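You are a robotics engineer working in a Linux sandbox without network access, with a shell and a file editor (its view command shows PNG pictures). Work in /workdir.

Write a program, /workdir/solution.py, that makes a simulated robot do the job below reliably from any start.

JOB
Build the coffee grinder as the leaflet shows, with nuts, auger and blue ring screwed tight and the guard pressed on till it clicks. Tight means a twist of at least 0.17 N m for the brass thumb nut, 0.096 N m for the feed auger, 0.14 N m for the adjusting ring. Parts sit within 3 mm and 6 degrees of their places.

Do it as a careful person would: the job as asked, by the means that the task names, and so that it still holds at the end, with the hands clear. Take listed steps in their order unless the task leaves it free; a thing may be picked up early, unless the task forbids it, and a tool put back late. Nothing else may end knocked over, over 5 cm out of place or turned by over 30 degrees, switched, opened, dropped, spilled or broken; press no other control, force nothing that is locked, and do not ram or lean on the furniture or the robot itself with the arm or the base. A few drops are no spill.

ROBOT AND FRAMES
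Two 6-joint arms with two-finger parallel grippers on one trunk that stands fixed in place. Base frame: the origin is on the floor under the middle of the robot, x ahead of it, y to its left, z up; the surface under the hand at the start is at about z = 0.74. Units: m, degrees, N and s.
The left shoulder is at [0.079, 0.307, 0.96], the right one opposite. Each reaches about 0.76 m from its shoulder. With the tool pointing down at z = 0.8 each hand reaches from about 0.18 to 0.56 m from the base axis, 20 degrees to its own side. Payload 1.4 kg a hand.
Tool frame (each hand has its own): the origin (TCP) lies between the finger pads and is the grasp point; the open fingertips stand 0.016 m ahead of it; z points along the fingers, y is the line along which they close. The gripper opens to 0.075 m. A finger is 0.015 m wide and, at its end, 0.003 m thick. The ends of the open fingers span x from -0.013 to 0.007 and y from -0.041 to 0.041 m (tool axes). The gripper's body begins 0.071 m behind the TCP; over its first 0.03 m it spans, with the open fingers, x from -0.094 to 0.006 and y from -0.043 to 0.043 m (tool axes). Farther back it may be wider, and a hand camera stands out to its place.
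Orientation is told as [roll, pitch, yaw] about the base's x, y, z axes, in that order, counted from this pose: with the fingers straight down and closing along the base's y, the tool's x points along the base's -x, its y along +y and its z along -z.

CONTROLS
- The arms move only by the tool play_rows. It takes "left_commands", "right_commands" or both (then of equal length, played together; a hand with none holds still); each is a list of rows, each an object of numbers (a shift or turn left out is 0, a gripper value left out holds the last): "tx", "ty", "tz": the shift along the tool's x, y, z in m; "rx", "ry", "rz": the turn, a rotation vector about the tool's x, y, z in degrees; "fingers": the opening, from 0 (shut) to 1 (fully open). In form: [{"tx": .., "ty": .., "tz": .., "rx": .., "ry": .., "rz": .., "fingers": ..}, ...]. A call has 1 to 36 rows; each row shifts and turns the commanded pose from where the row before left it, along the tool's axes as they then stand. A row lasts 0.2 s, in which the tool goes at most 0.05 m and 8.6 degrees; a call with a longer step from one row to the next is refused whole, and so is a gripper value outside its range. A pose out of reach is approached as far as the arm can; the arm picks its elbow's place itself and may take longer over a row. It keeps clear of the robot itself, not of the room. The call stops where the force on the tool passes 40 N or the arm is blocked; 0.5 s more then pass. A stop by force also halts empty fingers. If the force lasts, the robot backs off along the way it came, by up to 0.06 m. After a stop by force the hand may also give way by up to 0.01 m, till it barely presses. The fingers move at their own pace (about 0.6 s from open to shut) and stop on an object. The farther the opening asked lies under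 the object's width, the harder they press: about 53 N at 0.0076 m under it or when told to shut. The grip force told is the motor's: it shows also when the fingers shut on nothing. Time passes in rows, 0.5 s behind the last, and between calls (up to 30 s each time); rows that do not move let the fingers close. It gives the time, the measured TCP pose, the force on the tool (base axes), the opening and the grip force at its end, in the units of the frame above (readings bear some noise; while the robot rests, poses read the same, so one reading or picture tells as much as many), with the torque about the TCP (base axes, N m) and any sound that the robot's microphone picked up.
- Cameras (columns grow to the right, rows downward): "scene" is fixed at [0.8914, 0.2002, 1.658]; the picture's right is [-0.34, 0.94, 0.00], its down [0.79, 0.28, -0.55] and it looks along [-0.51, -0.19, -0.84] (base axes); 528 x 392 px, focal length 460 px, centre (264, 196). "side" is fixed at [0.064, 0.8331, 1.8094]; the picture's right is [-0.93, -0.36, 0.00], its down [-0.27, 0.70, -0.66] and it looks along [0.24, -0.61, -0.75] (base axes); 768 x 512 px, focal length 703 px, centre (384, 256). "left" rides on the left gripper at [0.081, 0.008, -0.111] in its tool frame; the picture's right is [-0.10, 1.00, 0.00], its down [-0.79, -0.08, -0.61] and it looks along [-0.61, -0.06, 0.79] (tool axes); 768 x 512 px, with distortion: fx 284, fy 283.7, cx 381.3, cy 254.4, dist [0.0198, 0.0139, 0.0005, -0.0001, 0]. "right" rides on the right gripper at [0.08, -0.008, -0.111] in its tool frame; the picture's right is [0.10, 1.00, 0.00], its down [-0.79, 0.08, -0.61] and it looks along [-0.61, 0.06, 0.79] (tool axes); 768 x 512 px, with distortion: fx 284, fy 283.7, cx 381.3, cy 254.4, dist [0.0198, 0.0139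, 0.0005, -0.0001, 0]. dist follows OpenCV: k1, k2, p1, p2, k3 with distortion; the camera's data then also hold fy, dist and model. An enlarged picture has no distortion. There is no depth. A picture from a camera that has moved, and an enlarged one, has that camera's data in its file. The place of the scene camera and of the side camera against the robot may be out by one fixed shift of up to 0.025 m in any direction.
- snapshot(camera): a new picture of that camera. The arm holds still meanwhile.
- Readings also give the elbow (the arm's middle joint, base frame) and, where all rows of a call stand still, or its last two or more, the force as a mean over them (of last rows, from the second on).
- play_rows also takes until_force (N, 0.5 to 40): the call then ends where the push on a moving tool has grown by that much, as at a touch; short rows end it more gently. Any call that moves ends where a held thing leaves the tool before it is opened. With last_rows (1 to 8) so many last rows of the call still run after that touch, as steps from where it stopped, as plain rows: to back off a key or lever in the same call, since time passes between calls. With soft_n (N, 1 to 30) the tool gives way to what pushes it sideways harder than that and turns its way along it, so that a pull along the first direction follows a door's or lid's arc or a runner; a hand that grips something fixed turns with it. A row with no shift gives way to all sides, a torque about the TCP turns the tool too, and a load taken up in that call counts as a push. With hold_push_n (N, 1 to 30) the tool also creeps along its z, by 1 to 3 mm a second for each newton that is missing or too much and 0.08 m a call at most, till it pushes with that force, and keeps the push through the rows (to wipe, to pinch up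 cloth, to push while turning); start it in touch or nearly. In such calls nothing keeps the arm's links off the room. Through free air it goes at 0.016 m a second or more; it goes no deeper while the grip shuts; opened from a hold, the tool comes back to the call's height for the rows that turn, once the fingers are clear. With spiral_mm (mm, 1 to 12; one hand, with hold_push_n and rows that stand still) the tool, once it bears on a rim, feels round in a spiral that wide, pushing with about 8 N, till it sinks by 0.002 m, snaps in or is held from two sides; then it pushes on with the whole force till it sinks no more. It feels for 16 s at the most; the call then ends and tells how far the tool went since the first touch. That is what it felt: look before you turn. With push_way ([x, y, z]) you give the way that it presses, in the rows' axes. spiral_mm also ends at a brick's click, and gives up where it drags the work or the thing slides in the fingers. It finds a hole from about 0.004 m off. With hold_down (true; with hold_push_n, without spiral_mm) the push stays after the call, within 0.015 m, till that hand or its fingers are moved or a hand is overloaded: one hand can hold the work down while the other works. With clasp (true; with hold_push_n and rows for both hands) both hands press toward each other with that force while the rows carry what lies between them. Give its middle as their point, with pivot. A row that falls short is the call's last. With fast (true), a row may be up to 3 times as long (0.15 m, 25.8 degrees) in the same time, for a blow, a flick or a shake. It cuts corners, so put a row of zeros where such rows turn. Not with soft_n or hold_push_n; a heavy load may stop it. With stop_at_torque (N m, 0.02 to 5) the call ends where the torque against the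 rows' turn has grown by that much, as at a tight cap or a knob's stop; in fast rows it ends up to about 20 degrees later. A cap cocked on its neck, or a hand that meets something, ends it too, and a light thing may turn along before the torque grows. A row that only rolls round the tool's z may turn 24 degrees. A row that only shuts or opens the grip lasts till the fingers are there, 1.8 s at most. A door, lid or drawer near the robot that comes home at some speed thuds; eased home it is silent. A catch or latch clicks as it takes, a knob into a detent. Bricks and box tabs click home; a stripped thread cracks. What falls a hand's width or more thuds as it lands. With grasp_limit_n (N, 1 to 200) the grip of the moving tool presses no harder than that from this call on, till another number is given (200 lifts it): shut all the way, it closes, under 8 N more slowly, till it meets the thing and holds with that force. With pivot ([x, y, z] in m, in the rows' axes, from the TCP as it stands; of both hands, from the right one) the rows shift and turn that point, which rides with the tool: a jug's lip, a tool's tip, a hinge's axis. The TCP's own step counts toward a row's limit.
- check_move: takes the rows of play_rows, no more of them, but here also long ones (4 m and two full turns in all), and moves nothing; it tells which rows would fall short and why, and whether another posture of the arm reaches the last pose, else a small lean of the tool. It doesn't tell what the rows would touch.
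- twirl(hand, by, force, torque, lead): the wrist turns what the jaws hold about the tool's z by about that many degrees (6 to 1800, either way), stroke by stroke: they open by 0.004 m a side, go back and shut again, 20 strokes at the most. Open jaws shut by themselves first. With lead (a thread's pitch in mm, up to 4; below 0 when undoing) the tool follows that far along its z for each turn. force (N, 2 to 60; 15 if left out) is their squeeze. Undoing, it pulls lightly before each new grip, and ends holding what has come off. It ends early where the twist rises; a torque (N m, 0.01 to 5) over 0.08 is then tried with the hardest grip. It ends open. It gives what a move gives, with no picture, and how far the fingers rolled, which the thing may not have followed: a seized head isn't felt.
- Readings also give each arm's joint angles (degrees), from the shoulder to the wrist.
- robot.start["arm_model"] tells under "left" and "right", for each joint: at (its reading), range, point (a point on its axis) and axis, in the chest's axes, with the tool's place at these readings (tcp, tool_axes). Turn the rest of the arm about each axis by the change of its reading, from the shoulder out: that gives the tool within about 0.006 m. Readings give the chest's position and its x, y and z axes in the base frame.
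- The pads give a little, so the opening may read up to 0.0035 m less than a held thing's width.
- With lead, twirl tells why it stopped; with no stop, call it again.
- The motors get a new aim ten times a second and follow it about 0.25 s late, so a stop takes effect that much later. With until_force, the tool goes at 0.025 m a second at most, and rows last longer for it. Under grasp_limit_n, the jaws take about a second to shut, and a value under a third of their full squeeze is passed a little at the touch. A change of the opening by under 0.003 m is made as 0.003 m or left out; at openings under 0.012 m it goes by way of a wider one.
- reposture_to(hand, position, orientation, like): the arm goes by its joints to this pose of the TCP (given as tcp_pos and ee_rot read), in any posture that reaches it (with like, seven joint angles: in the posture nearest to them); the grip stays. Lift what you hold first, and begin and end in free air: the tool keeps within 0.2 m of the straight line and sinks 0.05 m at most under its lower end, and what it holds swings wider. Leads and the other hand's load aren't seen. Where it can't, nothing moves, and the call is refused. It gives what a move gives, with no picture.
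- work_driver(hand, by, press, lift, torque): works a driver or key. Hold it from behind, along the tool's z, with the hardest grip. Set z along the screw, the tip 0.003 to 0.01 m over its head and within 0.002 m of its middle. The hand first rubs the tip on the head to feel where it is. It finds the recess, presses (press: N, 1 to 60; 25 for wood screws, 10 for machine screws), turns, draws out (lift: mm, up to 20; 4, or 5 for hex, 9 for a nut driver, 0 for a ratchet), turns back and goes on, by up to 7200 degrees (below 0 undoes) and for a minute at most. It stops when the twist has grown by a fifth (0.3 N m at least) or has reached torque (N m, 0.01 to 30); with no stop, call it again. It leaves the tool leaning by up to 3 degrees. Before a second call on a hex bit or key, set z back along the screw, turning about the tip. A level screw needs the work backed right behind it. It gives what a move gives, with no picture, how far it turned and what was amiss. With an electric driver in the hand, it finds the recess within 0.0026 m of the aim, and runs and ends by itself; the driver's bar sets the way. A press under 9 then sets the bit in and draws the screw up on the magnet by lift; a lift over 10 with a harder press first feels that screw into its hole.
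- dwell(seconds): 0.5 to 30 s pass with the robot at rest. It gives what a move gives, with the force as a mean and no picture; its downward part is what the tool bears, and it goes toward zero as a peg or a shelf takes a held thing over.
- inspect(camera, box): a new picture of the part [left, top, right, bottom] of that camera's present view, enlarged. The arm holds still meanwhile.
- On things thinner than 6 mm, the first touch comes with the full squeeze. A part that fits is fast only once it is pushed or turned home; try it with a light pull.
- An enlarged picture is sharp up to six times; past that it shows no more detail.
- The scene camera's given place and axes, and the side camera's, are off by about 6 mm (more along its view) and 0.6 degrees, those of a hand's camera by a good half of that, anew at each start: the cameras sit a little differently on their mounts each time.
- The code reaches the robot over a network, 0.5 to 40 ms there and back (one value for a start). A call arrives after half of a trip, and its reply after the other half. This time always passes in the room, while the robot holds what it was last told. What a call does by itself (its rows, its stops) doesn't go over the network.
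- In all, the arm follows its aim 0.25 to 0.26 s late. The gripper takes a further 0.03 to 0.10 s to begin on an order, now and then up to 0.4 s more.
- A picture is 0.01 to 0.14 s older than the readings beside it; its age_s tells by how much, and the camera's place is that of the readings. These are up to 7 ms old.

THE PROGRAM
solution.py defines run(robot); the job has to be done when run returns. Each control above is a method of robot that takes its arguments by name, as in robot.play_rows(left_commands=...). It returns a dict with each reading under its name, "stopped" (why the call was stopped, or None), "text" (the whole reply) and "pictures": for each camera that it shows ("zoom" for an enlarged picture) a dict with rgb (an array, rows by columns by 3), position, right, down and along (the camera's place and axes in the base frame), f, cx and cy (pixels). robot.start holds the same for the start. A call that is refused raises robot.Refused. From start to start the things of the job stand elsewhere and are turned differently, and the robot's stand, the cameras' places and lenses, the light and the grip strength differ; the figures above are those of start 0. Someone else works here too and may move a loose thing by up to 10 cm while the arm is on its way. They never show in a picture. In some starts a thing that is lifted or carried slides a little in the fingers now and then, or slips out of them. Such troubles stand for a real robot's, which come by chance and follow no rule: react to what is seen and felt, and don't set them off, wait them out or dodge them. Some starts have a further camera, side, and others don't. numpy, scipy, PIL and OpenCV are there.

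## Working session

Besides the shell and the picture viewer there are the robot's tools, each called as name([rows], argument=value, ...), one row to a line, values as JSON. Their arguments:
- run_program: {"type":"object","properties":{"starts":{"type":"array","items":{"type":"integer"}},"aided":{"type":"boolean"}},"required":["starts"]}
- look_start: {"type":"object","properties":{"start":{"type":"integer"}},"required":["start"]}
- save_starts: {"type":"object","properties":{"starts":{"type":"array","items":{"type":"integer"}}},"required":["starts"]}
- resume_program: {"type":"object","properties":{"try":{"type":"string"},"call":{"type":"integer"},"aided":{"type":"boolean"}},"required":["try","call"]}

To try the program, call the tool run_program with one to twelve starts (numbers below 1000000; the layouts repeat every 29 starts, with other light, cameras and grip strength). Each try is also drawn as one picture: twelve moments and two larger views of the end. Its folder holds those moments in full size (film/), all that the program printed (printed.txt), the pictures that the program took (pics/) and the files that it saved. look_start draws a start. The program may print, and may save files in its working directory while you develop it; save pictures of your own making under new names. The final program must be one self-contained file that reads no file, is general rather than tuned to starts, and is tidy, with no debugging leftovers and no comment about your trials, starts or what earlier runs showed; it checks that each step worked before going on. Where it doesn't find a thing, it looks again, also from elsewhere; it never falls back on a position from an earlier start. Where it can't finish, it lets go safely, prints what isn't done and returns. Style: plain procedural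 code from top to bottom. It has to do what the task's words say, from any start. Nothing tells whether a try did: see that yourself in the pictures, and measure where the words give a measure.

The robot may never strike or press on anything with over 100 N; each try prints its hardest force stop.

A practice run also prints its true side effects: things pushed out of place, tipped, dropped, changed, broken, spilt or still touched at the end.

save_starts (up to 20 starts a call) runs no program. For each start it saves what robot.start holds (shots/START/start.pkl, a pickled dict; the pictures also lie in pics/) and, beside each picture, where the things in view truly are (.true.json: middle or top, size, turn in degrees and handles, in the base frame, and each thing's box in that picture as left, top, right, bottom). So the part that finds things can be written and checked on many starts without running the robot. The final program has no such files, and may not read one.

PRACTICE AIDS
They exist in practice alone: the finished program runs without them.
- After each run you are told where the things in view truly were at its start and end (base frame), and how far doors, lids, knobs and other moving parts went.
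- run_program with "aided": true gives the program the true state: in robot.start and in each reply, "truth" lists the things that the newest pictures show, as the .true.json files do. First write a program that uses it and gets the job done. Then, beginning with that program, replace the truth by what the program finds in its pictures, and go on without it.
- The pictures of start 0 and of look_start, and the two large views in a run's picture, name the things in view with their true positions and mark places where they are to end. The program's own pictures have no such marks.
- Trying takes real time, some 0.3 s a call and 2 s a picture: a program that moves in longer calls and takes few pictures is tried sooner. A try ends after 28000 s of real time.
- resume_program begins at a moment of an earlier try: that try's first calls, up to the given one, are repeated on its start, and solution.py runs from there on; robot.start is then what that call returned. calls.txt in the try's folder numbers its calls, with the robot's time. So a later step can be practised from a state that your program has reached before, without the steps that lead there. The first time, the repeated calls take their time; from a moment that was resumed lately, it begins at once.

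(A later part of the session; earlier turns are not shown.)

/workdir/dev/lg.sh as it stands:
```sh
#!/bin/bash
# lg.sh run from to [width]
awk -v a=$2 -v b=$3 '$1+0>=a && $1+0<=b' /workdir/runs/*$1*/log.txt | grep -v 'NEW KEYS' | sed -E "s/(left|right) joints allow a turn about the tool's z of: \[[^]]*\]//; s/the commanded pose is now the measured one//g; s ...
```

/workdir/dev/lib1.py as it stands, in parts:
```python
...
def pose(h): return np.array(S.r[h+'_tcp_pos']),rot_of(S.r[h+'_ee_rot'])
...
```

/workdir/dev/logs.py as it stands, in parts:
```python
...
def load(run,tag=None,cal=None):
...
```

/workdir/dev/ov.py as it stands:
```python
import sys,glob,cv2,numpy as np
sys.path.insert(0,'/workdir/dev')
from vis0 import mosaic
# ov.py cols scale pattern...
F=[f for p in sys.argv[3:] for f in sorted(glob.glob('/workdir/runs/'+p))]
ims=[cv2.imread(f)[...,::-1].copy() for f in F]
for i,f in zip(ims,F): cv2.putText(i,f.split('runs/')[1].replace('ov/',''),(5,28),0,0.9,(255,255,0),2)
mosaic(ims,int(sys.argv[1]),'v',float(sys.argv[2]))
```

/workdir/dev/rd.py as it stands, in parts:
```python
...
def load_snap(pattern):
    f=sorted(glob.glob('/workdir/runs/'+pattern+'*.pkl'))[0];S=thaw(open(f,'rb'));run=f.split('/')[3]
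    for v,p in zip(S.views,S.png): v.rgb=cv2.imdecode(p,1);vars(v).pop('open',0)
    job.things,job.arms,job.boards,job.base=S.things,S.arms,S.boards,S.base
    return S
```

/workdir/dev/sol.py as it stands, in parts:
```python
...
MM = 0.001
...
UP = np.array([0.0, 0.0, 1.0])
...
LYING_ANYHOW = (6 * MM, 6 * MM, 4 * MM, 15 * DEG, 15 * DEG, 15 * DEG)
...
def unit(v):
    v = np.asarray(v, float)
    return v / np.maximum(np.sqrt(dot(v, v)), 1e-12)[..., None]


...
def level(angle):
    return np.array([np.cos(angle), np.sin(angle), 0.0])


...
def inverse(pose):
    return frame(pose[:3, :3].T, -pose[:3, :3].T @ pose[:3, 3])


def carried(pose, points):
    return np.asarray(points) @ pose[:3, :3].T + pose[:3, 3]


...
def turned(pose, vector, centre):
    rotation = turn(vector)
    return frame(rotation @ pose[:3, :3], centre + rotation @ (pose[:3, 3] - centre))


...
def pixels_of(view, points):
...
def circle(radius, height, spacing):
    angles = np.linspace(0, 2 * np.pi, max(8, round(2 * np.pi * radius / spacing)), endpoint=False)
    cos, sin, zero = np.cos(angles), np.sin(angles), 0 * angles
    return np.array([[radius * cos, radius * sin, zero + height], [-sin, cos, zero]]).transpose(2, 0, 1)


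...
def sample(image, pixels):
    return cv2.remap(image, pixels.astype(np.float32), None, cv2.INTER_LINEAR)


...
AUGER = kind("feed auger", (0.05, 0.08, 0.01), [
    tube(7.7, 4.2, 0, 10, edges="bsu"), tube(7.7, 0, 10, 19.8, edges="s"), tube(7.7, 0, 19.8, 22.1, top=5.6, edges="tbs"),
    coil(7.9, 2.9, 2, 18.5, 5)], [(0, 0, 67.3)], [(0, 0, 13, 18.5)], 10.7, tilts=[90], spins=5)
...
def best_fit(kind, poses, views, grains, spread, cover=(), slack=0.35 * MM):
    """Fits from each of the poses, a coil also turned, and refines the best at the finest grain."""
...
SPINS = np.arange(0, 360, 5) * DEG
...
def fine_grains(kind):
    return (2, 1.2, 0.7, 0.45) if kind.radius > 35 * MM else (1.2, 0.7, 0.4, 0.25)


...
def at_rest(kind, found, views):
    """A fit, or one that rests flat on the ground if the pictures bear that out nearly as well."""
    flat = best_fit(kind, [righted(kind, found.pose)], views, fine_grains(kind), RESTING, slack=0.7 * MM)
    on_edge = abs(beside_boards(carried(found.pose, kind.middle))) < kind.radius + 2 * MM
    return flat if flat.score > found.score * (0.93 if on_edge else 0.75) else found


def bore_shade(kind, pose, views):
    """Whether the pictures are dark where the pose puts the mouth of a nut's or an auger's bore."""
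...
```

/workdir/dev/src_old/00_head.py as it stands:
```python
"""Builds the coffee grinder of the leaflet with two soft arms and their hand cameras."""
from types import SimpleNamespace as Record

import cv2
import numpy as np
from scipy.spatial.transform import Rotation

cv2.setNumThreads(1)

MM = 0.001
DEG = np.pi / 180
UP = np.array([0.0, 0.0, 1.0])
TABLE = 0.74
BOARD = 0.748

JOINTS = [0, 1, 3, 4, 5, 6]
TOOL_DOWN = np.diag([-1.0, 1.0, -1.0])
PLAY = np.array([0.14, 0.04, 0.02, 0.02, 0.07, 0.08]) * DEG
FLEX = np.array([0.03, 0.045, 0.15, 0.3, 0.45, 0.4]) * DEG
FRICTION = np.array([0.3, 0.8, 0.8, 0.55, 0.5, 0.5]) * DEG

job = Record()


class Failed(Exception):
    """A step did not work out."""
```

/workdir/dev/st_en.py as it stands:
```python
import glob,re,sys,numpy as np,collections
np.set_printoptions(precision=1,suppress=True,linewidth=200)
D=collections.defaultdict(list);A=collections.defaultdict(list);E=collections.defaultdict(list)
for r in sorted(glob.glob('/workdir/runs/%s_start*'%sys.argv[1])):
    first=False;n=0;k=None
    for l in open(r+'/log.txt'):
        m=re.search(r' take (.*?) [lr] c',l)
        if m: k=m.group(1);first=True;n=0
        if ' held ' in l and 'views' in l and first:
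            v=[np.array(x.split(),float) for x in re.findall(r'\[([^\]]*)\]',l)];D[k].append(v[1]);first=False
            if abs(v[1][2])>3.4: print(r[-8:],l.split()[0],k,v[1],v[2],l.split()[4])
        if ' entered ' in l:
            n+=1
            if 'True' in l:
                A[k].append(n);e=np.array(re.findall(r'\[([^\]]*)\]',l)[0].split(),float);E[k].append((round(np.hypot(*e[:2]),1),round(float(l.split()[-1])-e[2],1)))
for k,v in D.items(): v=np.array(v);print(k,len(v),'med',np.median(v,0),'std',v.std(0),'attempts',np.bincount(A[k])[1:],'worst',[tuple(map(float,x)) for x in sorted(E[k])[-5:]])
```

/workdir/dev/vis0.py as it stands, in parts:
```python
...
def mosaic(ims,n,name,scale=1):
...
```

```bash
cd /workdir; dev/lg.sh 031_start182 1000 1110 170 | head -50; rm -f pics/v.png; python3 dev/ov.py 2 0.5 '031_start182/ov/638_*.jpg' '031_start182/ov/660_*.jpg' '031_start182/ov/684_*.jpg' '031_start182/ov/705_*.jpg' '031_start182/ov/718_*.jpg' '031_start182/ov/726_*.jpg' '031_start182/ov/820_*.jpg' '031_start182/ov/841_*.jpg'
```

```text
1000 let go at z 17.0 F [-0.2 -0.8 4.3] T [-0.05 0.01 -0.04] open 18.2 grip 17
1006 study feed auger 0.56 moved [-4.5 2.7 0.3] at [ 335. -108.7 757.6] tilt 90
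1006 take feed auger r c12.7 [l-34 r-1 y52]->[l45 r0 y0] stop 0 w18 g[11. 0 20.] to [404 -57 761]
1011 settle 0 moves from [ 0.1 -1. -0.8] to 0.7 [ 0.1 -1. -0.8] [-0.49 0.2 0.13]
1012 settle 0 moves from [0.7 0.5 0.3] to 0.5 [0.7 0.5 0.3] [ 0.17 -0.2 0.08]
1013 shut F [-1. -0.9 -0.1] T [ 0.01 -0.04 0.03] open 17.9 grip 16
1020 settle 2 moves from [-0.8 -1.4 -2.8] to 1.4 [-0.8 -1.4 -2.8] [-0.05 0.04 -0.13]
1022 let go at z 2.3 F [-0.8 -0.7 1.7] T [-0.01 -0.01 -0.01] open 17.6 grip 16
1028 study feed auger 0.72 moved [0.6 0.3 0 ] at [413.1 -50.4 751.1] tilt 0
1028 take feed auger l c1.5 [l14 r0 y0]->[l14 r0 y0] stop 0 w18 g[ 3. 0 21.] to [452 55 828]
1037 settle 3 moves from [-3.3 3.1 -4.9] to 1.2 [-1.3 1.1 1.4] [ 0.13 0.42 -0.14]
1040 settle 2 moves from [ 2.3 -0.8 3.2] to 0.6 [ 0.4 -0.4 0.7] [-0.36 -0.15 -0.16]
1041 shut F [ 0.8 -0.6 1.4] T [0 0 0.02] open 17.9 grip 17
1047 held 0.58 views [0.65 0.64] grasp change [ 0.1 0.4 -1.3] [-0.77 0.8 0.75] base [-0.3 -1. -0.1] tilt 0.3 spin 0.3
1056 settle 8 moves from [ 1.1 0.1 -0.1] to 2.1 [ 1.3 -0.8 0.2] [-0.31 -0.14 0.79]
1058 sink 11.8 went [ -2.4 1.8 -10.7] F [-0.2 1.3 1.5] T [ 0.06 -0.06 -0.01] open 17.9 grip 17
1061 held 0.62 views [0.64 0.64] grasp change [-0.3 0.2 0.1] [-0.59 -0.75 0.61] base [-0.2 -0.1 -0.2] tilt 0.0 spin -0.1
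1061 entered False [-1.8 2.2 4.8] entry 10.7
1064 held 0.58 views [0.64 0.64] grasp change [0.2 0 0.1] [-0.14 0.63 -0.14] base [ 0.2 -0.3 0.5] tilt 0.1 spin -0.0
1065 settle 1 moves from [ 3.1 -3.1 -3.2] to 0.7 [-0.1 -0.4 0.4] [-1.54 -0.62 -0.8 ]
1068 sink 11.6 went [-1. 0.6 -4.1] F [0.5 0.4 5.3] T [0.04 0.07 0.02] open 17.9 grip 17
1071 held 0.61 views [0.64 0.65] grasp change [-0.3 0 0 ] [-0.18 -0.68 0.13] base [ 0 0.3 -0.3] tilt 0.1 spin 0.1
1071 entered False [ 0.5 0.1 12. ] entry 10.7
1074 held 0.58 views [0.64 0.64] grasp change [-0.1 0.1 0 ] [-0.18 -0.64 -0.13] base [ 0.1 -0.1 0.2] tilt 0.0 spin -0.0
1075 settle 1 moves from [ 1.3 -1.3 -2. ] to 0.7 [ 0.1 0 -0.7] [-1.53 -0.43 -0.77]
1078 sink 12.7 went [ -2.4 2.4 -12. ] F [-2.5 0.6 0.7] T [-0.07 -0.07 0.02] open 17.9 grip 16
1081 held 0.60 views [0.63 0.65] grasp change [-0.4 -0.1 0.1] [ 0.25 -1.74 0.03] base [-0.4 0.2 -0.3] tilt 0.1 spin 0.0
1081 entered False [-1.6 2.1 4.5] entry 10.7
1084 held 0.61 views [0.63 0.64] grasp change [-0.1 0.1 0 ] [-0.2 -0.54 -0.16] base [ 0.4 -0.2 0.3] tilt 0.1 spin 0.0
1085 settle 1 moves from [ 3.4 -3.3 -2.4] to 0.8 [ 0.6 -0.5 1.1] [-1.17 0.06 -1.1 ]
1088 sink 10.9 went [-0.9 0.7 -3.3] F [-2. 0.5 3.2] T [-0.03 0.02 -0.02] open 17.9 grip 16
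1091 held 0.63 views [0.64 0.63] grasp change [-0.2 0.1 -0.1] [-0.22 -0.55 -0.29] base [-0.5 0.5 0 ] tilt 0.2 spin 0.0
1091 entered False [ 1.7 -0.7 11.8] entry 10.7
1094 held 0.61 views [0.66 0.64] grasp change [ 0.1 0 0.1] [-0.2 0.31 -0.34] base [ 0.5 -0.2 -0.2] tilt 0.2 spin 0.0
1096 settle 2 moves from [-1.1 0.1 -4.5] to 0.8 [-0.4 0.1 0.2] [-1.78 -0.51 -0.54]
1098 sink 11.8 went [ -1.4 1.5 -11.2] F [-2.6 1.7 2.2] T [-0.04 -0.05 -0.01] open 17.9 grip 16
1101 held 0.62 views [0.63 0.63] grasp change [0 -0.1 0.1] [ 0.16 -0.48 -0.06] base [-0.7 -0.1 0.1] tilt 0.2 spin -0.1
1101 entered True [-1.6 2. 4.2] entry 10.7
1104 let go at z 72.2 F [ 0.9 -1.3 -0.5] T [ 0.16 -0.08 0.05] open 18.2 grip 17
1108 seated feed auger h 4.1 sc 0.54 [0.63 0.61] [-0.4 0.3 4.1] tilt 1.7 spin 144.0 
1108 screw feed auger l run 210 lean 5
```

View /workdir/pics/v.png

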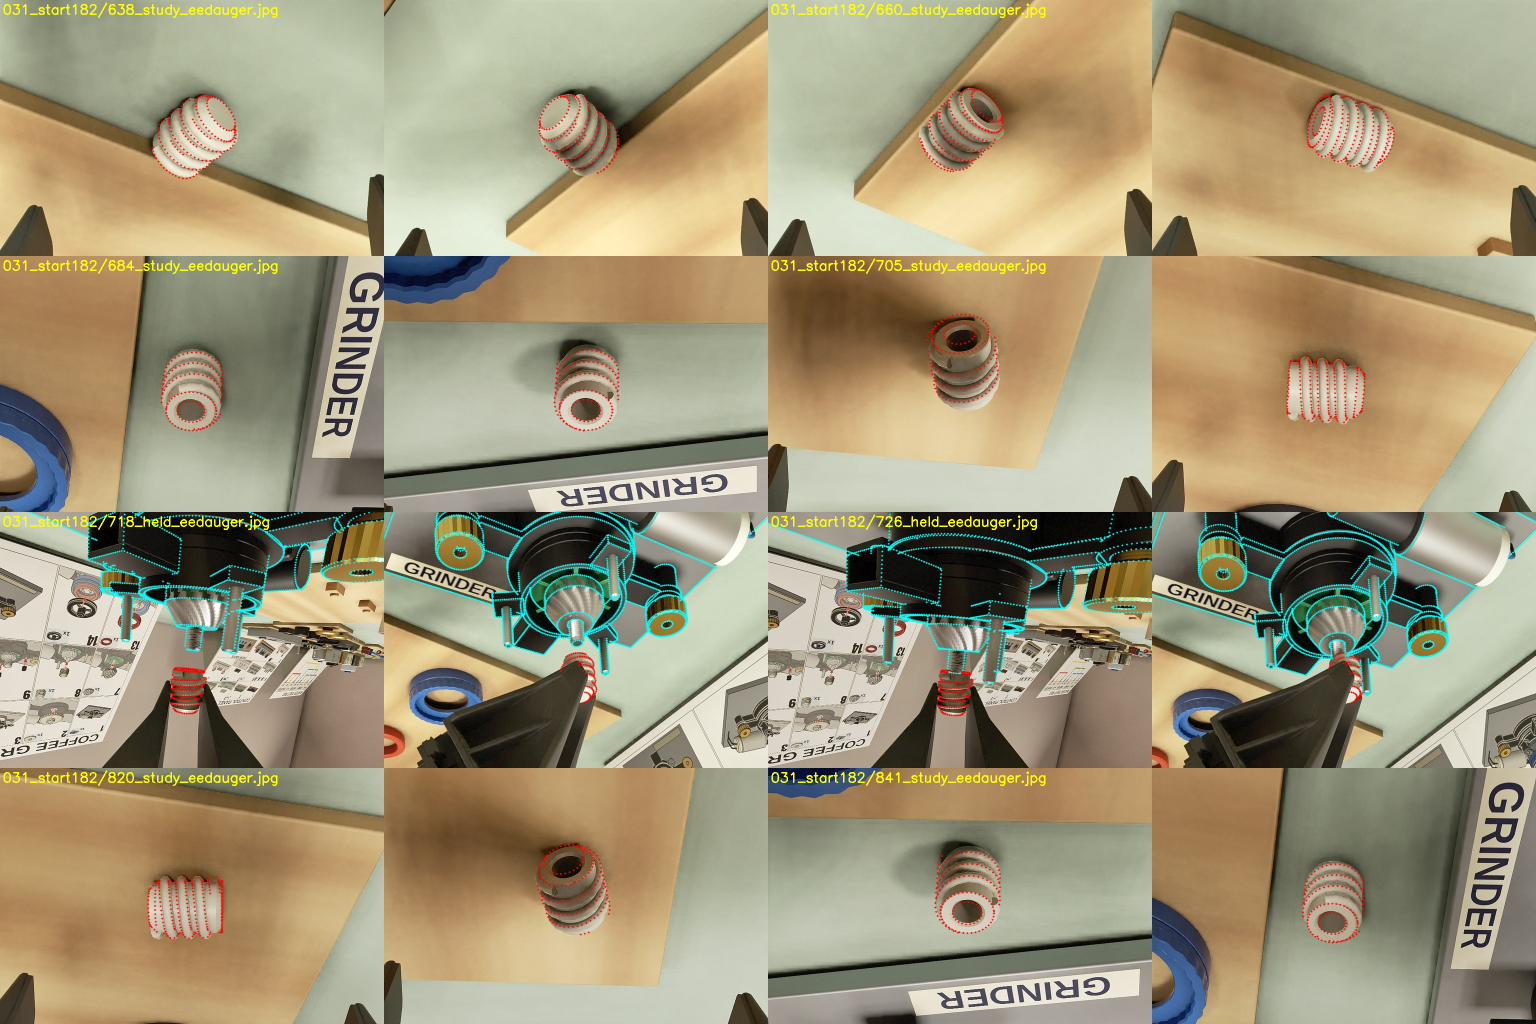

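```bash
cd /workdir; echo gasket; for d in runs/030_* runs/031_*; do n=$(basename $d); awk '/take hopper gasket/{s=$0; t=""} /take finger guard/{exit} s&&/sink|let go|entered|seated hopper/{t=t" | "$4" "$5" "$6" "$7" "$8" "$9" "$10} END{if(s){match(s,/->.*w49/); print substr(s,RSTART,RLENGTH), t}}' $d/log.txt | sed -E 's/ +/ /g; s/seated hopper gasket/S/g; s/ F \[[^|]*//g' | cut -c1-230 | sed "s/^/$n /"; done; echo; echo slips; grep -h -B6 "FAILED.*held thing left" runs/02[5-9]_*/log.txt runs/03*/log.txt | grep -E "take|FAILED" | sed -E 's/ t[0-9]+ r[0-9]+ / /; s/\(.*@//' | cut -c1-150 | grep FAILED | awk '{print $10, $11}' | sort | uniq -c; echo; echo steep; grep -h "take " runs/02[89]_*/log.txt runs/03*/log.txt | grep -E "\->\[l(4[6-9]|[5-9][0-9])" | sed -E 's/ t[0-9]+ r[0-9]+ / /' | cut -c1-130
```

```text
gasket
030_start145 ->[l15 r0 y0] stop 2 w49 | sink 11.0 went [-1.3 -1.4 -8.7] F | entered True [-0.8 -0.7 1.3] entry 5.5 | sink -4.2 went [0.8 0.8 2.4] F | let go at z 88.6| S h 0.3 sc 0.62
030_start146 ->[l20 r0 y-7] stop 2 w49 | sink 12.1 went [ -1.2 -1.2 -10.5] | entered True [ 0.3 -0.1 0.3] entry | sink -5.2 went [0.9 0.8 3.1] F | let go at z 87.6| S h 0.8 sc 0.60
030_start147 ->[l15 r0 y0] stop 2 w49 | sink 11.4 went [-2. -1.6 -9.6] F | entered True [-0.1 -0.3 0.8] entry 5.5 | sink -4.7 went [0.4 0.5 2.9] F | let go at z 88.1| S h 0.7 sc 0.67
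030_start151 ->[l20 r0 y9] stop 2 w49 | sink 10.8 went [-1.4 -1.5 -9.6] F | entered True [-0.3 -0.8 0.3] entry 5.5 | sink -5.2 went [1.2 1.3 7.7] F | let go at z 92.6| S h 0.2 sc 0.69
030_start152 ->[l15 r0 y-1] stop 2 w49 | sink 12.1 went [ -1.8 -1.8 -10.6] | entered True [-0.4 -0.3 0.5] entry 5.5 | sink -5.0 went [1. 0.7 3. ] | let go at z 87.9| S h 0.6 sc 0.62
030_start154 ->[l15 r0 y0] stop 2 w49 | sink 11.5 went [-0.5 -0.6 -9.7] F | entered True [0.4 0.4 0.8] entry 5.5 | sink -4.7 went [0.7 0.7 3.6] F | let go at z 89.2| S h 0.3 sc 0.67
030_start158 ->[l10 r0 y2] stop 2 w49 | sink 11.8 went [ -3. 1.5 -11.4] | entered True [-1.3 0.6 -0.6] entry 5.5 | sink -6.1 went [ 1.7 -0.8 4.5] | let go at z 88.7| S h 2.0 sc 0.59
030_start161 ->[l25 r0 y-10] stop 2 w49 | sink 10.0 went [-1. -1.3 -7.7] F | entered True [-0.2 -0.6 1.3] entry 5.5 | sink -4.2 went [-0.3 -0.2 1. ] | let go at z 86.9| S h 0.3 sc 0.64
030_start167 ->[l24 r0 y4] stop 2 w49 | sink 11.0 went [-1.4 0.5 -9.1] F | entered True [-0.7 0.2 0.9] entry 5.5 | sink -4.6 went [ 1.5 -1.2 3.5] | let go at z 89.3| S h 0.3 sc 0.55
030_start170 ->[l5 r0 y-1] stop 2 w49 | sink 10.8 went [-2.2 0.9 -8.3] F | entered True [-1. 0.2 1.4] entry 5.5 | sink -4.1 went [ 0.8 -0.5 3. | let go at z 89.1| S h 0.3 sc 0.51
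031_start148 ->[l14 r0 y0] stop 2 w49 | sink 11.6 went [ -1.3 -1.5 -10.4] | entered True [-0.7 -0.8 0.2] entry 5.5 | sink -5.3 went [0.4 1. 4.5] F | let go at z 89.2| S h 0.6 sc 0.64
031_start169 ->[l10 r0 y0] stop 2 w49 | sink 13.0 went [ -2.1 -1.8 -10.8] | entered True [-1.3 -1. 1.2] entry 5.5 | sink -4.3 went [0.8 0.5 4.5] F | let go at z 90.3| S h 0.7 sc 0.71
031_start178 ->[l20 r0 y-5] stop 2 w49 | sink 12.8 went [ -1.8 -2. -10.3] | entered True [-0.9 -0.3 1.5] entry 5.5 | sink -4.0 went [0.5 0.7 4.1] F | let go at z 90.5| S h 0.5 sc 0.58
031_start179 ->[l14 r0 y0] stop 2 w49 | sink 10.4 went [ -0.9 -1. -10.4] | entered True [-0.4 -0.7 -1. ] entry | sink -6.5 went [1.2 1.1 5.1] F | let go at z 89.1| S h 3.4 sc 0.44 | S h 3.5 sc 0.50 | S h 3.2 sc 0.55 | S h 2.6 sc 0.60 | S h 0.7
031_start182 ->[l25 r0 y-3] stop 2 w49 | sink 13.2 went [ -1.7 -1.7 -11.9] | entered True [-0.8 -0.4 0.3] entry 5.5 | sink -5.2 went [2.7 2.5 8.8] F | let go at z 94.1| S h -0.4 sc 0.32 | S h 0.6 sc 0.29 | S h 0.4 sc 0.30
031_start184 ->[l15 r0 y-2] stop 2 w49 | sink 12.7 went [ -2.2 -1.7 -10.5] | entered True [-0.8 -0.7 1.3] entry 5.5 | sink -4.2 went [0.6 0.5 3.3] F | let go at z 88.9| S h 0.4 sc 0.68
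031_start186 ->[l15 r0 y0] stop 2 w49 | sink 10.0 went [-0.7 -0.5 -7.1] F | entered True [0.7 0.5 0.8] entry 5.5 | sink -4.7 went [-0.1 0.2 2.3] F | let go at z 87.6| S h 0.7 sc 0.73
031_start188 ->[l10 r0 y0] stop 2 w49 | sink 11.7 went [ -2.4 1.3 -10.4] | entered True [-0.6 0.4 0.3] entry 5.5 | sink -5.2 went [ 1. -0.6 3.6] | let go at z 88.5| S h 0.3 sc 0.70
031_start189 ->[l10 r0 y-2] stop 2 w49 | sink 11.6 went [-1.7 0.9 -9. ] | entered True [-0.3 -0.1 0.7] entry 5.5 | sink -4.8 went [ 0.9 -0.5 2.9] | let go at z 87.8| S h 0.5 sc 0.65
031_start193 ->[l25 r0 y4] stop 2 w49 | sink 13.7 went [ -0.9 -1.2 -11.3] | entered True [-0.4 -0.7 1.4] entry 5.5 | sink -4.1 went [0.2 0.3 1.6] F | let go at z 88.4| S h 0.2 sc 0.63
031_start195 ->[l25 r0 y-11] stop 2 w49 | sink 11.9 went [-1.5 -1.4 -9.9] F | entered True [-0.6 -0.1 1. ] entry | sink -4.5 went [0.4 1. 2.3] F | let go at z 88.1| S h 1.7 sc 0.67

slips
      2 1 send<follow<travel<park<travel<descend_to<put_on<fit_part
      1 10 send<follow<travel<descend_to<put_on<fit_part
      1 16 send<follow<screw<fit_part
      1 19 send<follow<screw<fit_part
      1 2 send<follow<travel<descend_to<set_down<stage<fetch<fit_part
      6 3 send<follow<rise<take<fetch<fit_part
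      1 3 send<follow<rise<take<stage<fetch<fit_part
      1 4 send<follow<travel<descend_to<put_on<fit_part
      2 5 send<follow<travel<descend_to<put_on<fit_part
      1 5 send<follow<travel<descend_to<set_down<stage<bring_base
      1 5 send<follow<travel<descend_to<set_down<stage<fetch<fit_part
      1 6 send<follow<travel<descend_to<put_on<fit_part
      2 7 send<follow<travel<descend_to<put_on<fit_part
      1 7 send<follow<travel<descend_to<set_down<stage<fetch<fit_part

steep
1196 take feed auger l c10.4 [l-25 r0 y-17]->[l65 r0 y1] stop 0 w18 g[12.  0. 16.] to [389 102 823]
687 take feed auger r c12.7 [l-24 r1 y-122]->[l65 r0 y2] stop 0 w18 g[12.  0. 16.] to [445  46 823]
705 take feed auger r c10.1 [l-24 r1 y56]->[l65 r0 y1] stop 0 w18 g[12.  0. 16.] to [446  46 824]
904 take feed auger r c12.4 [l-25 r-2 y-122]->[l64 r0 y1] stop 0 w18 g[12. -0. 16.] to [447  47 824]
```

```bash
cd /workdir; cat src/00_head.py | sed -n 1,52p; cat dev/rd.py; cat dev/x6.py; sed -n 150,200p dev/devkit.py; cat dev/t_rc3.py
```

```text
"""Builds the coffee grinder of the leaflet with two soft arms and their hand cameras."""
import cv2
import numpy as np
from scipy.spatial.transform import Rotation

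cv2.setNumThreads(1)

MM = 0.001
DEG = np.pi / 180
UP = np.array([0.0, 0.0, 1.0])
TABLE = 0.74
BOARD = 0.748

JOINTS = [0, 1, 3, 4, 5, 6]
SQUARE = np.array([0, 0, 90, 90, 90, 0]) * DEG
TOOL_DOWN = np.diag([-1.0, 1.0, -1.0])
OPEN = 75 * MM
TIP = 15.5 * MM

# Balls round the hand that have to keep off the robot's stand: x, y, z in the tool's axes, and the radius.
HAND_BALLS = np.array([(0, 0, -10, 60), (81, 0, -111, 35), (-70, 0, -80, 58), (-44, 0, -150, 60)]) * MM

# Per joint: the gears' play, the sag per metre of lever, how far a move down or up ends behind its aim, the least move that
# breaks the friction, how much a move scatters, and the stiffness (N m per radian).
PLAY = np.array([0.14, 0.04, 0.02, 0.02, 0.07, 0.08]) * DEG
FLEX = np.array([0, 2.3, 0, 8.5, 11.5, 15]) * DEG
LAG = np.array([[0.25, 1.05, 0.45, 0.4, 0.42, 0.42], [0.25, 0.8, 0.45, 0.4, 0.42, 0.4]]) * DEG
LEAST = np.array([0.15, 0.4, 0.5, 0.5, 0.3, 0.3]) * DEG
SCATTER = np.array([0.08, 0.25, 0.3, 0.3, 0.15, 0.15]) * DEG
STIFFNESS = np.array([90, 120, 90, 10, 9, 9])

# How far a fit may take a thing: shifts along x, y, z and turns about them.
LYING_FLAT = (8 * MM, 8 * MM, 4 * MM, 0.7 * DEG, 0.7 * DEG, 10 * DEG)
RESTING = (6 * MM, 6 * MM, 1 * MM, 0.4 * DEG, 0.4 * DEG, 15 * DEG)
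LYING_ANYHOW = (6 * MM, 6 * MM, 4 * MM, 15 * DEG, 15 * DEG, 15 * DEG)


class Record:
    def __init__(self, **fields):
        vars(self).update(fields)


class Failed(Exception):
    """A step did not work out."""


def altered(record, **fields):
    return Record(**{**vars(record), **fields})


job = Record()

"""Access to a run's checkpoints and snaps with the present code."""
import sys; sys.path.insert(0,'/workdir/dev')
exec(open('/workdir/dev/sol.py').read()+open('/workdir/dev/devkit.py').read().split('RECENT=[]')[0])
from vis0 import mosaic
import vis0
truth=lambda s: vis0.truth(s%29)
def ck(run,call): vars(job).update(vars(thaw(open(f'/workdir/runs/{run}/ck{call}.pkl','rb'))));upgrade()
def picture(run,call):
    return cv2.imread(glob.glob(f'/workdir/runs/{run}/pics/%03d_*.png'%(call+1))[0])[...,::-1].copy()
def load_snap(pattern):
    f=sorted(glob.glob('/workdir/runs/'+pattern+'*.pkl'))[0];S=thaw(open(f,'rb'));run=f.split('/')[3]
    for v,p in zip(S.views,S.png): v.rgb=cv2.imdecode(p,1);vars(v).pop('open',0)
    job.things,job.arms,job.boards,job.base=S.things,S.arms,S.boards,S.base
    return S
import resource
def _rays(out,b,views):
    with open('survey%d.pkl'%job.robot.calls,'wb') as f: Pk(f).dump(Record(png=[cv2.imencode('.jpg',v.rgb,[1,97,cv2.IMWRITE_JPEG_SAMPLING_FACTOR,cv2.IMWRITE_JPEG_SAMPLING_FACTOR_444])[1] for v in views],views=views,arms=job.arms))
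wrap_log('matched_rays',_rays)
STRIKES=[0,0]
def counted(name):
    f=globals()[name]
    def g(*a):
        if STRIKES[0]>=MOST or STRIKES[1]>=3*MOST: raise Timeout()
        STRIKES[0]+=1;STRIKES[1]+=1;out=f(*a);STRIKES[0]=0;STRIKES[1]-=1;return out
    globals()[name]=g
for n in ('fit_part','bring_base','survey'): counted(n)
_run=run
def run(robot):
    global LIMIT,MOST
    LIMIT,MOST=7000,3
    try: _run(robot)
    except Timeout: say('GAVE UP',STRIKES)
    finally: say('cpu %.0f rss %d'%(time.process_time(),resource.getrusage(0).ru_maxrss/1024));finish()
    globals()[name]=g
for n in ('fit_part','bring_base','survey','recover'): traced(n)
_start_up=start_up
def start_up(robot): _start_up(robot if isinstance(robot,Proxy) else Proxy(robot))
def restore_snap(robot,run,ck,call):
    vars(job).update(vars(thaw(open(f'/workdir/runs/{run}/ck{ck}.pkl','rb'))));job.robot=Proxy(robot,call)
    S=thaw(open(glob.glob(f'/workdir/runs/{run}/ov/%03d_*.pkl'%call)[0],'rb'))
    job.things,job.arms,job.boards,job.base=S.things,S.arms,S.boards,S.base;upgrade();take_readings(robot.start)
from rd import *
import re
out=[];t0=time.time()
for d in sorted(glob.glob('/workdir/runs/0[23][890]_*')):
    run=d.split('/')[-1]
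    if int(run[:3])<28 or not os.path.exists(d+'/log.txt'): continue
    L={int(m[1]):float(m[2]) for m in re.finditer(r'^(\d+) t\d+ r\d+ study .*? (-?\d\.\d\d) moved',open(d+'/log.txt').read(),re.M)}
    for f in sorted(glob.glob(d+'/ov/*_study_*.pkl')):
        c=int(f.split('/')[-1].split('_')[0])
        if L.get(c,1)>0.47 or L.get(c,1)<0.05: continue
        S=load_snap(f[14:-4]);it=S.item;p0=it.pose.copy();t=time.process_time();r=recognise(it,S.views)
        out.append((it.kind.name,L[c],round(r,2),run,c,int(slant(p0)/DEG),int(slant(it.pose)/DEG),round(norm(centre_of(it)-carried(p0,it.kind.middle))/MM),round(time.process_time()-t,1)))
for o in sorted(out): print(*o)
```

```bash
cd /workdir; cat > dev/t_au.py <<'EOF'
from rd import *
import re
rows=[];ims=[]
for d in sorted(glob.glob('/workdir/runs/0[23]*')):
    run=d.split('/')[-1]
    if int(run[:3])<26 or not os.path.exists(d+'/log.txt'): continue
    for m in re.finditer(r'^(\d+) t\d+ r\d+ study feed auger (-?\d\.\d\d) moved.*tilt (\d+)',open(d+'/log.txt').read(),re.M):
        if not(45<int(m[3])<135 and float(m[2])>0.3): continue
        try: S=load_snap(f'{run}/ov/%03d_study'%int(m[1]))
        except IndexError: continue
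        kind=AUGER;g=fine_grains(kind);views=S.views
        a=at_rest(kind,best_fit(kind,[S.item.pose],views,g,LYING_ANYHOW,slack=0.7*MM),views)
        f=a.pose@turned(np.eye(4),[np.pi,0,0],UP*kind.hull[:,2].mean())
        b=at_rest(kind,best_fit(kind,[f],views,g,LYING_ANYHOW,slack=0.7*MM),views)
        def info(p):
            o=[]
            for v in views:
                facing=unit(carried(inverse(p),v.pose[:3,3])-kind.middle)[2]
                rings=np.array([[level(an)*r*MM for an in SPINS[::3]] for r in (1.2,2.4,5,6.2)])
                t=np.log(sample(v.rgb,pixels_of(v,carried(p,rings+UP*kind.height*(facing>0)))).sum(-1)+30.)
                o.append('%.2f:%.2f'%(facing,t[2:].mean()-t[:2].mean()))
            return o
        k=len(rows);rows.append((run,int(m[1])))
        print(k,run,m[1],'A %.2f %+.2f'%(a.score,bore_shade(kind,a.pose,views)),info(a.pose),'B %.2f %+.2f'%(b.score,bore_shade(kind,b.pose,views)),info(b.pose))
        for v in views:
            im=(255*(v.rgb/255.)**0.7).astype(np.uint8);q=pixels_of(v,carried(a.pose,UP*-4*MM));cv2.circle(im,tuple(np.int32(q)),7,(255,0,0),-1)
            c=np.int32(pixels_of(v,carried(a.pose,kind.middle)));im=cv2.getRectSubPix(im,(280,280),tuple(map(float,c)));cv2.putText(im,str(k),(5,28),0,0.9,(0,0,255),2);ims.append(im)
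pickle.dump(rows,open('/tmp/au.pkl','wb'))
mosaic(ims,10,'v',0.55)
EOF
rm -f pics/v.png; cd dev; python3 t_au.py
```

```text
0 028_start101 548 A 0.58 +0.23 ['0.13:0.08', '-0.64:0.82'] B 0.48 +0.00 ['-0.13:-0.16', '0.64:0.21']
1 028_start101 569 A 0.61 +0.25 ['0.20:-0.26', '-0.62:1.15'] B 0.43 +0.00 ['-0.17:-0.17', '0.63:0.15']
2 028_start108 715 A 0.65 +0.00 ['0.49:0.10', '0.58:-0.31'] B 0.49 -0.09 ['-0.50:0.13', '-0.58:0.03']
3 028_start88 50 A 0.58 +0.06 ['0.23:-0.07', '-0.62:0.38'] B 0.47 +0.00 ['-0.24:-0.02', '0.62:0.30']
4 028_start95 513 A 0.70 +0.00 ['0.59:-0.13', '0.42:-0.22'] B 0.42 -0.15 ['-0.62:-0.24', '-0.37:-0.07']
5 028_start95 523 A 0.71 +0.00 ['0.62:-0.13', '0.42:-0.17'] B 0.48 -0.14 ['-0.62:-0.01', '-0.42:-0.14']
6 028_start95 533 A 0.70 +0.00 ['0.56:-0.11', '0.50:-0.21'] B 0.58 -0.10 ['-0.56:0.09', '-0.51:-0.02']
7 029_start144 97 A 0.56 +0.26 ['0.18:-0.19', '-0.63:1.02'] B 0.51 +0.00 ['-0.18:-0.17', '0.63:-0.18']
8 029_start144 1058 A 0.30 +0.00 ['0.55:-0.01', '-0.09:0.26'] B 0.32 -0.08 ['-0.53:-0.06', '0.12:0.27']
9 029_start144 1150 A 0.49 +0.00 ['0.70:0.32', '0.33:-0.13'] B 0.52 +0.07 ['-0.70:0.42', '-0.33:-0.17']
10 029_start144 1196 A 0.61 +0.20 ['-0.51:0.62', '-0.55:0.55'] B 0.55 +0.00 ['0.50:-0.10', '0.54:-0.29']
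11 029_start95 617 A 0.63 +0.00 ['0.53:-0.11', '0.57:-0.13'] B 0.61 -0.10 ['-0.53:0.08', '-0.57:0.02']
12 029_start95 639 A 0.62 -0.09 ['-0.53:-0.55', '0.35:0.10'] B 0.55 -0.00 ['0.55:-0.14', '-0.34:0.21']
13 029_start95 687 A 0.61 +0.00 ['0.68:-0.15', '0.00:-0.14'] B 0.53 -0.14 ['-0.68:-0.33', '0.00:-0.14']
14 030_start145 550 A 0.58 +0.13 ['0.38:-0.19', '-0.51:0.70'] B 0.45 -0.01 ['-0.34:0.10', '0.55:-0.51']
15 030_start146 50 A 0.41 +0.00 ['-0.19:0.10', '0.62:-0.45'] B 0.45 -0.10 ['0.29:-0.10', '-0.56:-0.23']
16 030_start146 631 A 0.72 +0.00 ['-0.02:-0.17', '0.70:-0.31'] B 0.54 -0.14 ['0.04:-0.11', '-0.69:-0.50']
17 030_start151 50 A 0.64 +0.22 ['0.01:-0.04', '-0.69:0.72'] B 0.49 +0.00 ['-0.02:-0.29', '0.68:0.21']
18 031_start182 638 A 0.66 +0.00 ['0.51:-0.07', '0.58:-0.15'] B 0.59 -0.08 ['-0.51:0.11', '-0.58:0.07']
19 031_start182 660 A 0.60 +0.00 ['0.53:-0.26', '-0.37:0.25'] B 0.58 +0.06 ['-0.53:0.44', '0.37:-0.22']
20 031_start182 705 A 0.62 +0.02 ['-0.67:0.26', '0.01:-0.18'] B 0.56 +0.00 ['0.67:0.19', '-0.01:-0.22']
21 031_start182 820 A 0.60 +0.00 ['-0.07:-0.21', '0.67:0.14'] B 0.60 -0.09 ['0.06:-0.19', '-0.67:-0.00']
22 031_start182 862 A 0.57 +0.00 ['0.67:-0.07', '-0.05:-0.18'] B 0.61 -0.09 ['-0.66:-0.00', '0.06:-0.22']
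23 031_start182 904 A 0.57 +0.00 ['0.67:0.44', '-0.06:-0.23'] B 0.61 -0.11 ['-0.66:-0.06', '0.06:-0.24']
24 031_start182 1006 A 0.57 +0.31 ['-0.70:1.16', '-0.14:0.25'] B 0.54 +0.00 ['0.70:0.75', '0.15:0.22']
25 031_start188 541 A 0.56 +0.21 ['0.12:0.03', '-0.65:0.74'] B 0.46 +0.00 ['-0.10:-0.16', '0.66:0.10']
26 031_start188 564 A 0.64 +0.26 ['0.18:-0.33', '-0.64:1.10'] B 0.47 +0.00 ['-0.18:-0.11', '0.63:-0.27']
27 031_start188 589 A 0.61 +0.15 ['-0.28:0.35', '-0.67:0.58'] B 0.57 +0.00 ['0.27:0.18', '0.66:-0.28']
28 031_start195 581 A 0.65 +0.00 ['0.56:-0.32', '0.49:0.11'] B 0.56 -0.11 ['-0.57:0.01', '-0.50:0.05']
```

View /workdir/pics/v.png

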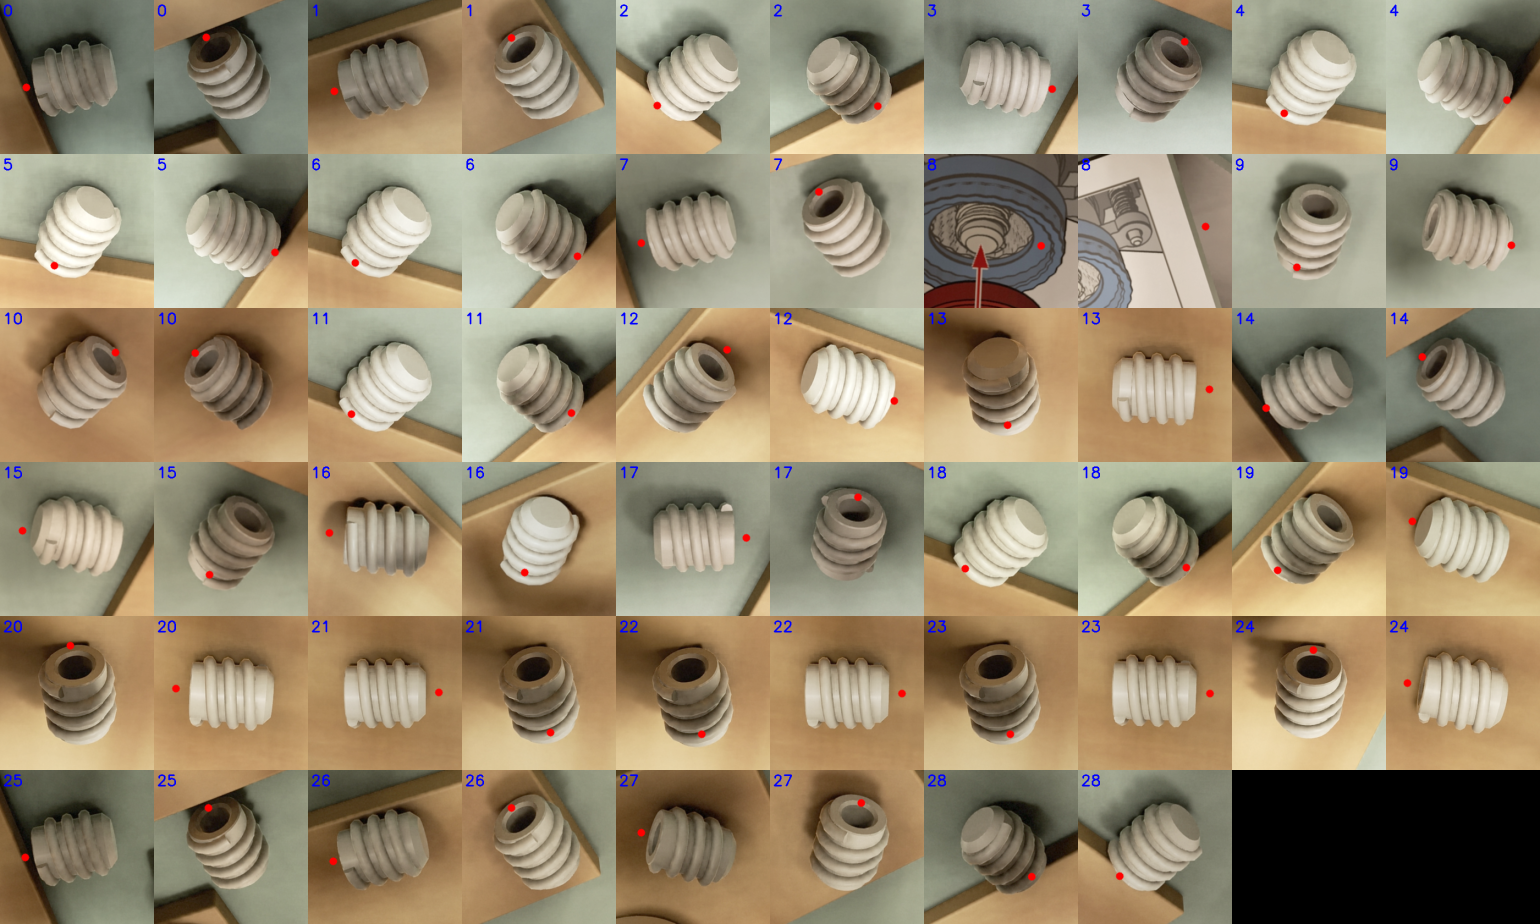

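```bash
cd /workdir; cat > dev/t_au2.py <<'EOF'
from rd import *
rows=pickle.load(open('/tmp/au.pkl','rb'))
bore={(0,1),(1,1),(3,1),(7,1),(9,0),(9,1),(10,0),(10,1),(12,0),(14,1),(15,1),(17,1),(19,0),(20,0),(21,1),(22,0),(23,0),(24,0),(25,1),(26,1),(27,1),(27,0)}
out={}
for k,(run,c) in enumerate(rows):
    if k==8: continue
    S=load_snap(f'{run}/ov/%03d_study'%c);p=S.item.pose;kind=AUGER
    for j,v in enumerate(S.views):
        facing=unit(carried(inverse(p),v.pose[:3,3])-kind.middle)[2]
        if abs(facing)<0.3: continue
        rings=np.array([level(an)*r*MM for r in (1.2,2.8,5.2,6.2) for an in SPINS[::3]])
        sh=np.array([[x,y,z] for x in (-1,0,1) for y in (-1,0,1) for z in range(-4,5)])*MM
        t=np.log(sample(v.rgb,pixels_of(v,carried(p,sh[:,None]+rings+UP*kind.height*(facing>0)))).sum(-1)+30.)
        for name,val in (('mean',t[:,48:].mean(1)-t[:,:48].mean(1)),('pct',np.percentile(t[:,48:],25,1)-np.percentile(t[:,:48],75,1)),('p10',np.percentile(t[:,48:],15,1)-np.percentile(t[:,:48],50,1))):
            out.setdefault((name,(k,j) in bore),[]).append(round(float(val.max()),2))
for k in sorted(out): print(k,sorted(out[k]))
EOF
cd dev; python3 t_au2.py
```

```text
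('mean', False) [0.11, 0.12, 0.13, 0.13, 0.16, 0.16, 0.16, 0.18, 0.19, 0.19, 0.21, 0.23, 0.23, 0.27, 0.27, 0.32, 0.38, 0.47, 0.61]
('mean', True) [0.53, 0.77, 0.79, 0.89, 1.0, 1.05, 1.05, 1.09, 1.1, 1.19, 1.24, 1.29, 1.31, 1.48, 1.49, 1.51, 1.54, 1.57, 1.57, 1.57, 1.62]
('p10', False) [-0.03, -0.01, 0.03, 0.06, 0.06, 0.07, 0.08, 0.09, 0.09, 0.09, 0.11, 0.12, 0.12, 0.13, 0.18, 0.19, 0.19, 0.2, 0.26]
('p10', True) [0.36, 0.46, 0.55, 0.63, 0.66, 0.74, 0.75, 0.79, 0.82, 0.86, 1.11, 1.17, 1.35, 1.36, 1.38, 1.4, 1.42, 1.43, 1.46, 1.51, 1.57]
('pct', False) [-0.04, 0.0, 0.02, 0.03, 0.04, 0.04, 0.05, 0.05, 0.05, 0.06, 0.06, 0.06, 0.06, 0.06, 0.06, 0.08, 0.11, 0.13, 0.14]
('pct', True) [0.28, 0.43, 0.47, 0.49, 0.52, 0.54, 0.64, 0.67, 0.69, 0.71, 0.74, 0.87, 1.02, 1.35, 1.36, 1.37, 1.39, 1.39, 1.39, 1.42, 1.46]
```

```bash
cd /workdir; dev/lg.sh 029_start144 1196 1260 150 | grep -E "entered|FAILED|seated" | head -8; echo; dev/lg.sh 029_start95 687 760 150 | grep -E "entered|FAILED|seated" | head -8; echo; dev/lg.sh 031_start169 825 875 150; python3 dev/st_en.py 031 | tail -20
```

```text
1216 entered True [ 0.1 -0.2 5.1] entry 10.7
1223 seated feed auger h 3.9 sc 0.54 [0.6 0.59] [0 0.2 3.9] tilt 1.8 spin -73.5 | TRUE [0 0.] z 71-93 tilt 0 yaw 82
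1229 seated feed auger h 4.1 sc 0.62 [0.59 0.66] [0.1 0.5 4.1] tilt 0.8 spin -1.3 | TRUE [0 0.] z 71-93 tilt 0 yaw 82
1249 seated feed auger h 0.7 sc 0.63 [0.59 0.66] [0.1 0.5 0.7] tilt 1.0 spin -143.1 | TRUE [0 0.] z 68-90 tilt 0 yaw -7

708 entered True [-0.3 0.2 4.3] entry 10.7
715 seated feed auger h 4.2 sc 0.45 [0.65 0.67] [-0.3 0.1 4.2] tilt 1.5 spin 142.8 | TRUE [0 0.] z 71-93 tilt 0 yaw 68
721 seated feed auger h 4.5 sc 0.66 [0.64 0.67] [0 0.2 4.5] tilt 0.5 spin -1.3 | TRUE [0 0.] z 71-93 tilt 0 yaw 68
746 seated feed auger h 1.9 sc 0.68 [0.64 0.67] [0 0.2 1.9] tilt 0.5 spin 71.4 | TRUE [0 0.] z 69-91 tilt 0 yaw 170

825 held 0.67 views [0.58 0.65] grasp change [-0.8 0.1 0.6] [ 0.04 -0.84 -0.02] base [ 0.9 0.3 -0.2] tilt 0.2 spin -0.2
825 entered True [-0.6 -0.3 4. ] entry 8.6
828 let go at z 77.7 F [0.8 1.8 2.4] T [-0.04 -0.04 0 ] open 58.6 grip 16
832 seated adjusting ring h 3.8 sc 0.69 [0.46 0.56] [-1. -0.3 4.4] tilt 0.1 spin -0.0 
832 screw adjusting ring r run 210 lean 0
835 seated adjusting ring h 4.1 sc 0.64 [0.52 0.57] [-0.7 -0.2 4.7] tilt 0.2 spin -0.2 
836 settle 0 moves from [1.7 0.9 0.3] to 0.9 [1.7 0.9 0.3] [-0.21 -0.06 0.19]
837 shut F [ 0 -1.3 2.1] T [-0.01 -0.01 0 ] open 59.2 grip 7
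841 settle 1 moves from [-0.8 0.9 -2.7] to 1.0 [0.9 1.4 0.1] [-2.18 -1.8 0.66]
842 shut F [-0.2 -0.3 0.6] T [-0.05 0.02 -0.01] open 59.2 grip 7
843 stroke False F [1.5 2. 0.1] T [-0.04 -0.01 0.03] open 59.2 grip 8 195
846 settle 1 moves from [-0.4 0.2 -3.3] to 0.7 [ 0.3 0.3 -0.4] [-2.56 -1.95 0.92]
847 shut F [0.2 0.7 0 ] T [-0.05 0 0.03] open 59.2 grip 8
848 stroke False F [ 1.7 1.7 -0.7] T [-0.02 0 0.04] open 59.2 grip 7 195
851 settle 1 moves from [-0.7 1.3 -2.6] to 0.9 [ 1.1 0.9 -0.8] [-1.73 -1.45 0.82]
852 shut F [ 1.1 -0.1 -0.9] T [-0.06 0 0.04] open 59.2 grip 8
853 !! stopped in row 16 (right hand): the held thing left the tool; stopped in row 16 (right hand): the held thing left the tool; 
855 !! stopped (right hand): the held thing left the tool; stopped (right hand): the held thing left the tool; 
856 stroke True F [ 1.3 -1.7 0.3] T [ 0.08 0.06 -0.01] open 11.6 grip 0 159
860 seated adjusting ring h 0.2 sc 0.57 [0.47 0.56] [-0.1 -0.9 0.8] tilt 0.1 spin -0.1 
862 settle 2 moves from [-7.9 -0.1 -0.8] to 6.1 [-9. -0.2 -1.5] [ 0.31 2.21 -0.11]
862 FAILED the fingers are caught beside the adjusting ring @ screw<fit_part
868 seated adjusting ring h 0.1 sc 0.73 [0.48 0.58] [-0.4 -0.6 0.7] tilt 0.3 spin -0.0 
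868 screw adjusting ring r run 210 lean 0
871 seated adjusting ring h 0.1 sc 0.68 [0.46 0.58] [-0.2 -0.6 0.7] tilt 0.1 spin -0.1 
874 settle 2 moves from [-6.2 -1.3 1.2] to 2.8 [-5.8 -0.6 -1. ] [ 1.94 2.79 -0.22]
875 shut F [-0.1 -0.9 -0.1] T [-0.02 -0.03 0.01] open 59.2 grip 7
start179 784 burr carrier [-2.2  0.3  5.4] [0.5 0.7 3.6] 0.54
start188 87 drive gear [ 0.9 -0.1  7.4] [ 0.3  1.1 -0.1] 0.65
start189 690 short spring [-3.7  0.1  6.2] [-0.1 -2.1  0.1] 0.63
start189 731 short spring [-3.9  0.1  4.5] [-0.5 -0.3  0.4] 0.64
start189 764 short spring [-3.6  0.2  4.2] [-0.4 -0.7  0.3] 0.47
drive gear 11 med [-0.3  0.1  0.3] std [0.5 0.2 2.1] attempts [11] worst [(0.9, 5.9), (0.9, 6.1), (1.4, 6.1), (1.5, 6.9), (1.6, 6.5)]
grinding chamber 11 med [-0.7  0.4 -0.5] std [0.6 0.4 0.8] attempts [11] worst [(1.1, 6.6), (1.2, 5.6), (1.4, 6.0), (1.6, 6.9), (2.0, 7.7)]
brass thumb nut 22 med [-0.8  0.1  0.7] std [0.7 0.2 1. ] attempts [19  1  1  1] worst [(0.6, 5.7), (0.7, 4.4), (0.8, 5.6), (0.9, 5.0), (0.9, 5.1)]
felt washer 11 med [-0.6  0.1  1.2] std [0.4 0.2 0.7] attempts [10  1] worst [(0.9, 6.3), (0.9, 6.4), (1.0, 8.2), (1.6, 4.8), (1.8, 4.6)]
paddle wheel 11 med [-0.4  0.1  0.6] std [0.3 0.1 0.5] attempts [11] worst [(0.7, 6.4), (1.0, 8.2), (1.2, 7.6), (1.8, 5.4), (1.8, 5.8)]
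cone burr 11 med [-0.9  0.1  1.3] std [0.7 0.2 0.5] attempts [11] worst [(1.2, 7.0), (1.4, 9.4), (1.5, 7.1), (1.9, 11.6), (2.1, 11.6)]
feed auger 13 med [-0.5  0.1  0.5] std [0.9 0.3 0.7] attempts [10  0  0  0  1] worst [(0.9, 5.6), (1.1, 6.0), (1.2, 7.0), (1.4, 6.8), (2.6, 6.5)]
short spring 33 med [-0.4  0.  -0.1] std [1.2 0.2 1.7] attempts [31  2] worst [(1.8, 7.1), (1.9, 10.7), (2.0, 8.9), (2.0, 10.2), (2.8, 8.8)]
burr carrier 11 med [ 0.   0.1 -0.3] std [0.8 0.1 1.9] attempts [10  1] worst [(0.9, 7.5), (1.0, 5.0), (1.1, 7.1), (1.4, 7.5), (1.8, 6.7)]
ring burr 11 med [-0.2  0.1  0.1] std [0.5 0.1 0.8] attempts [11] worst [(1.4, 6.8), (1.6, 4.5), (1.6, 6.7), (1.7, 4.7), (1.8, 7.1)]
adjusting ring 11 med [-0.7  0.   0. ] std [0.5 0.1 0.5] attempts [11] worst [(0.4, 4.5), (0.5, 3.9), (0.6, 4.6), (0.7, 3.9), (0.7, 4.6)]
hopper gasket 11 med [-0.3  0.1  0.4] std [0.4 0.2 0.5] attempts [11] worst [(0.9, 4.7), (0.9, 5.2), (1.1, 4.2), (1.1, 5.3), (1.6, 4.3)]
finger guard 10 med [-0.6  0.   0.1] std [1.3 0.1 0.8] attempts [10] worst [(0.5, 4.8), (0.5, 5.1), (0.5, 5.2), (0.6, 5.8), (0.8, 6.0)]
```

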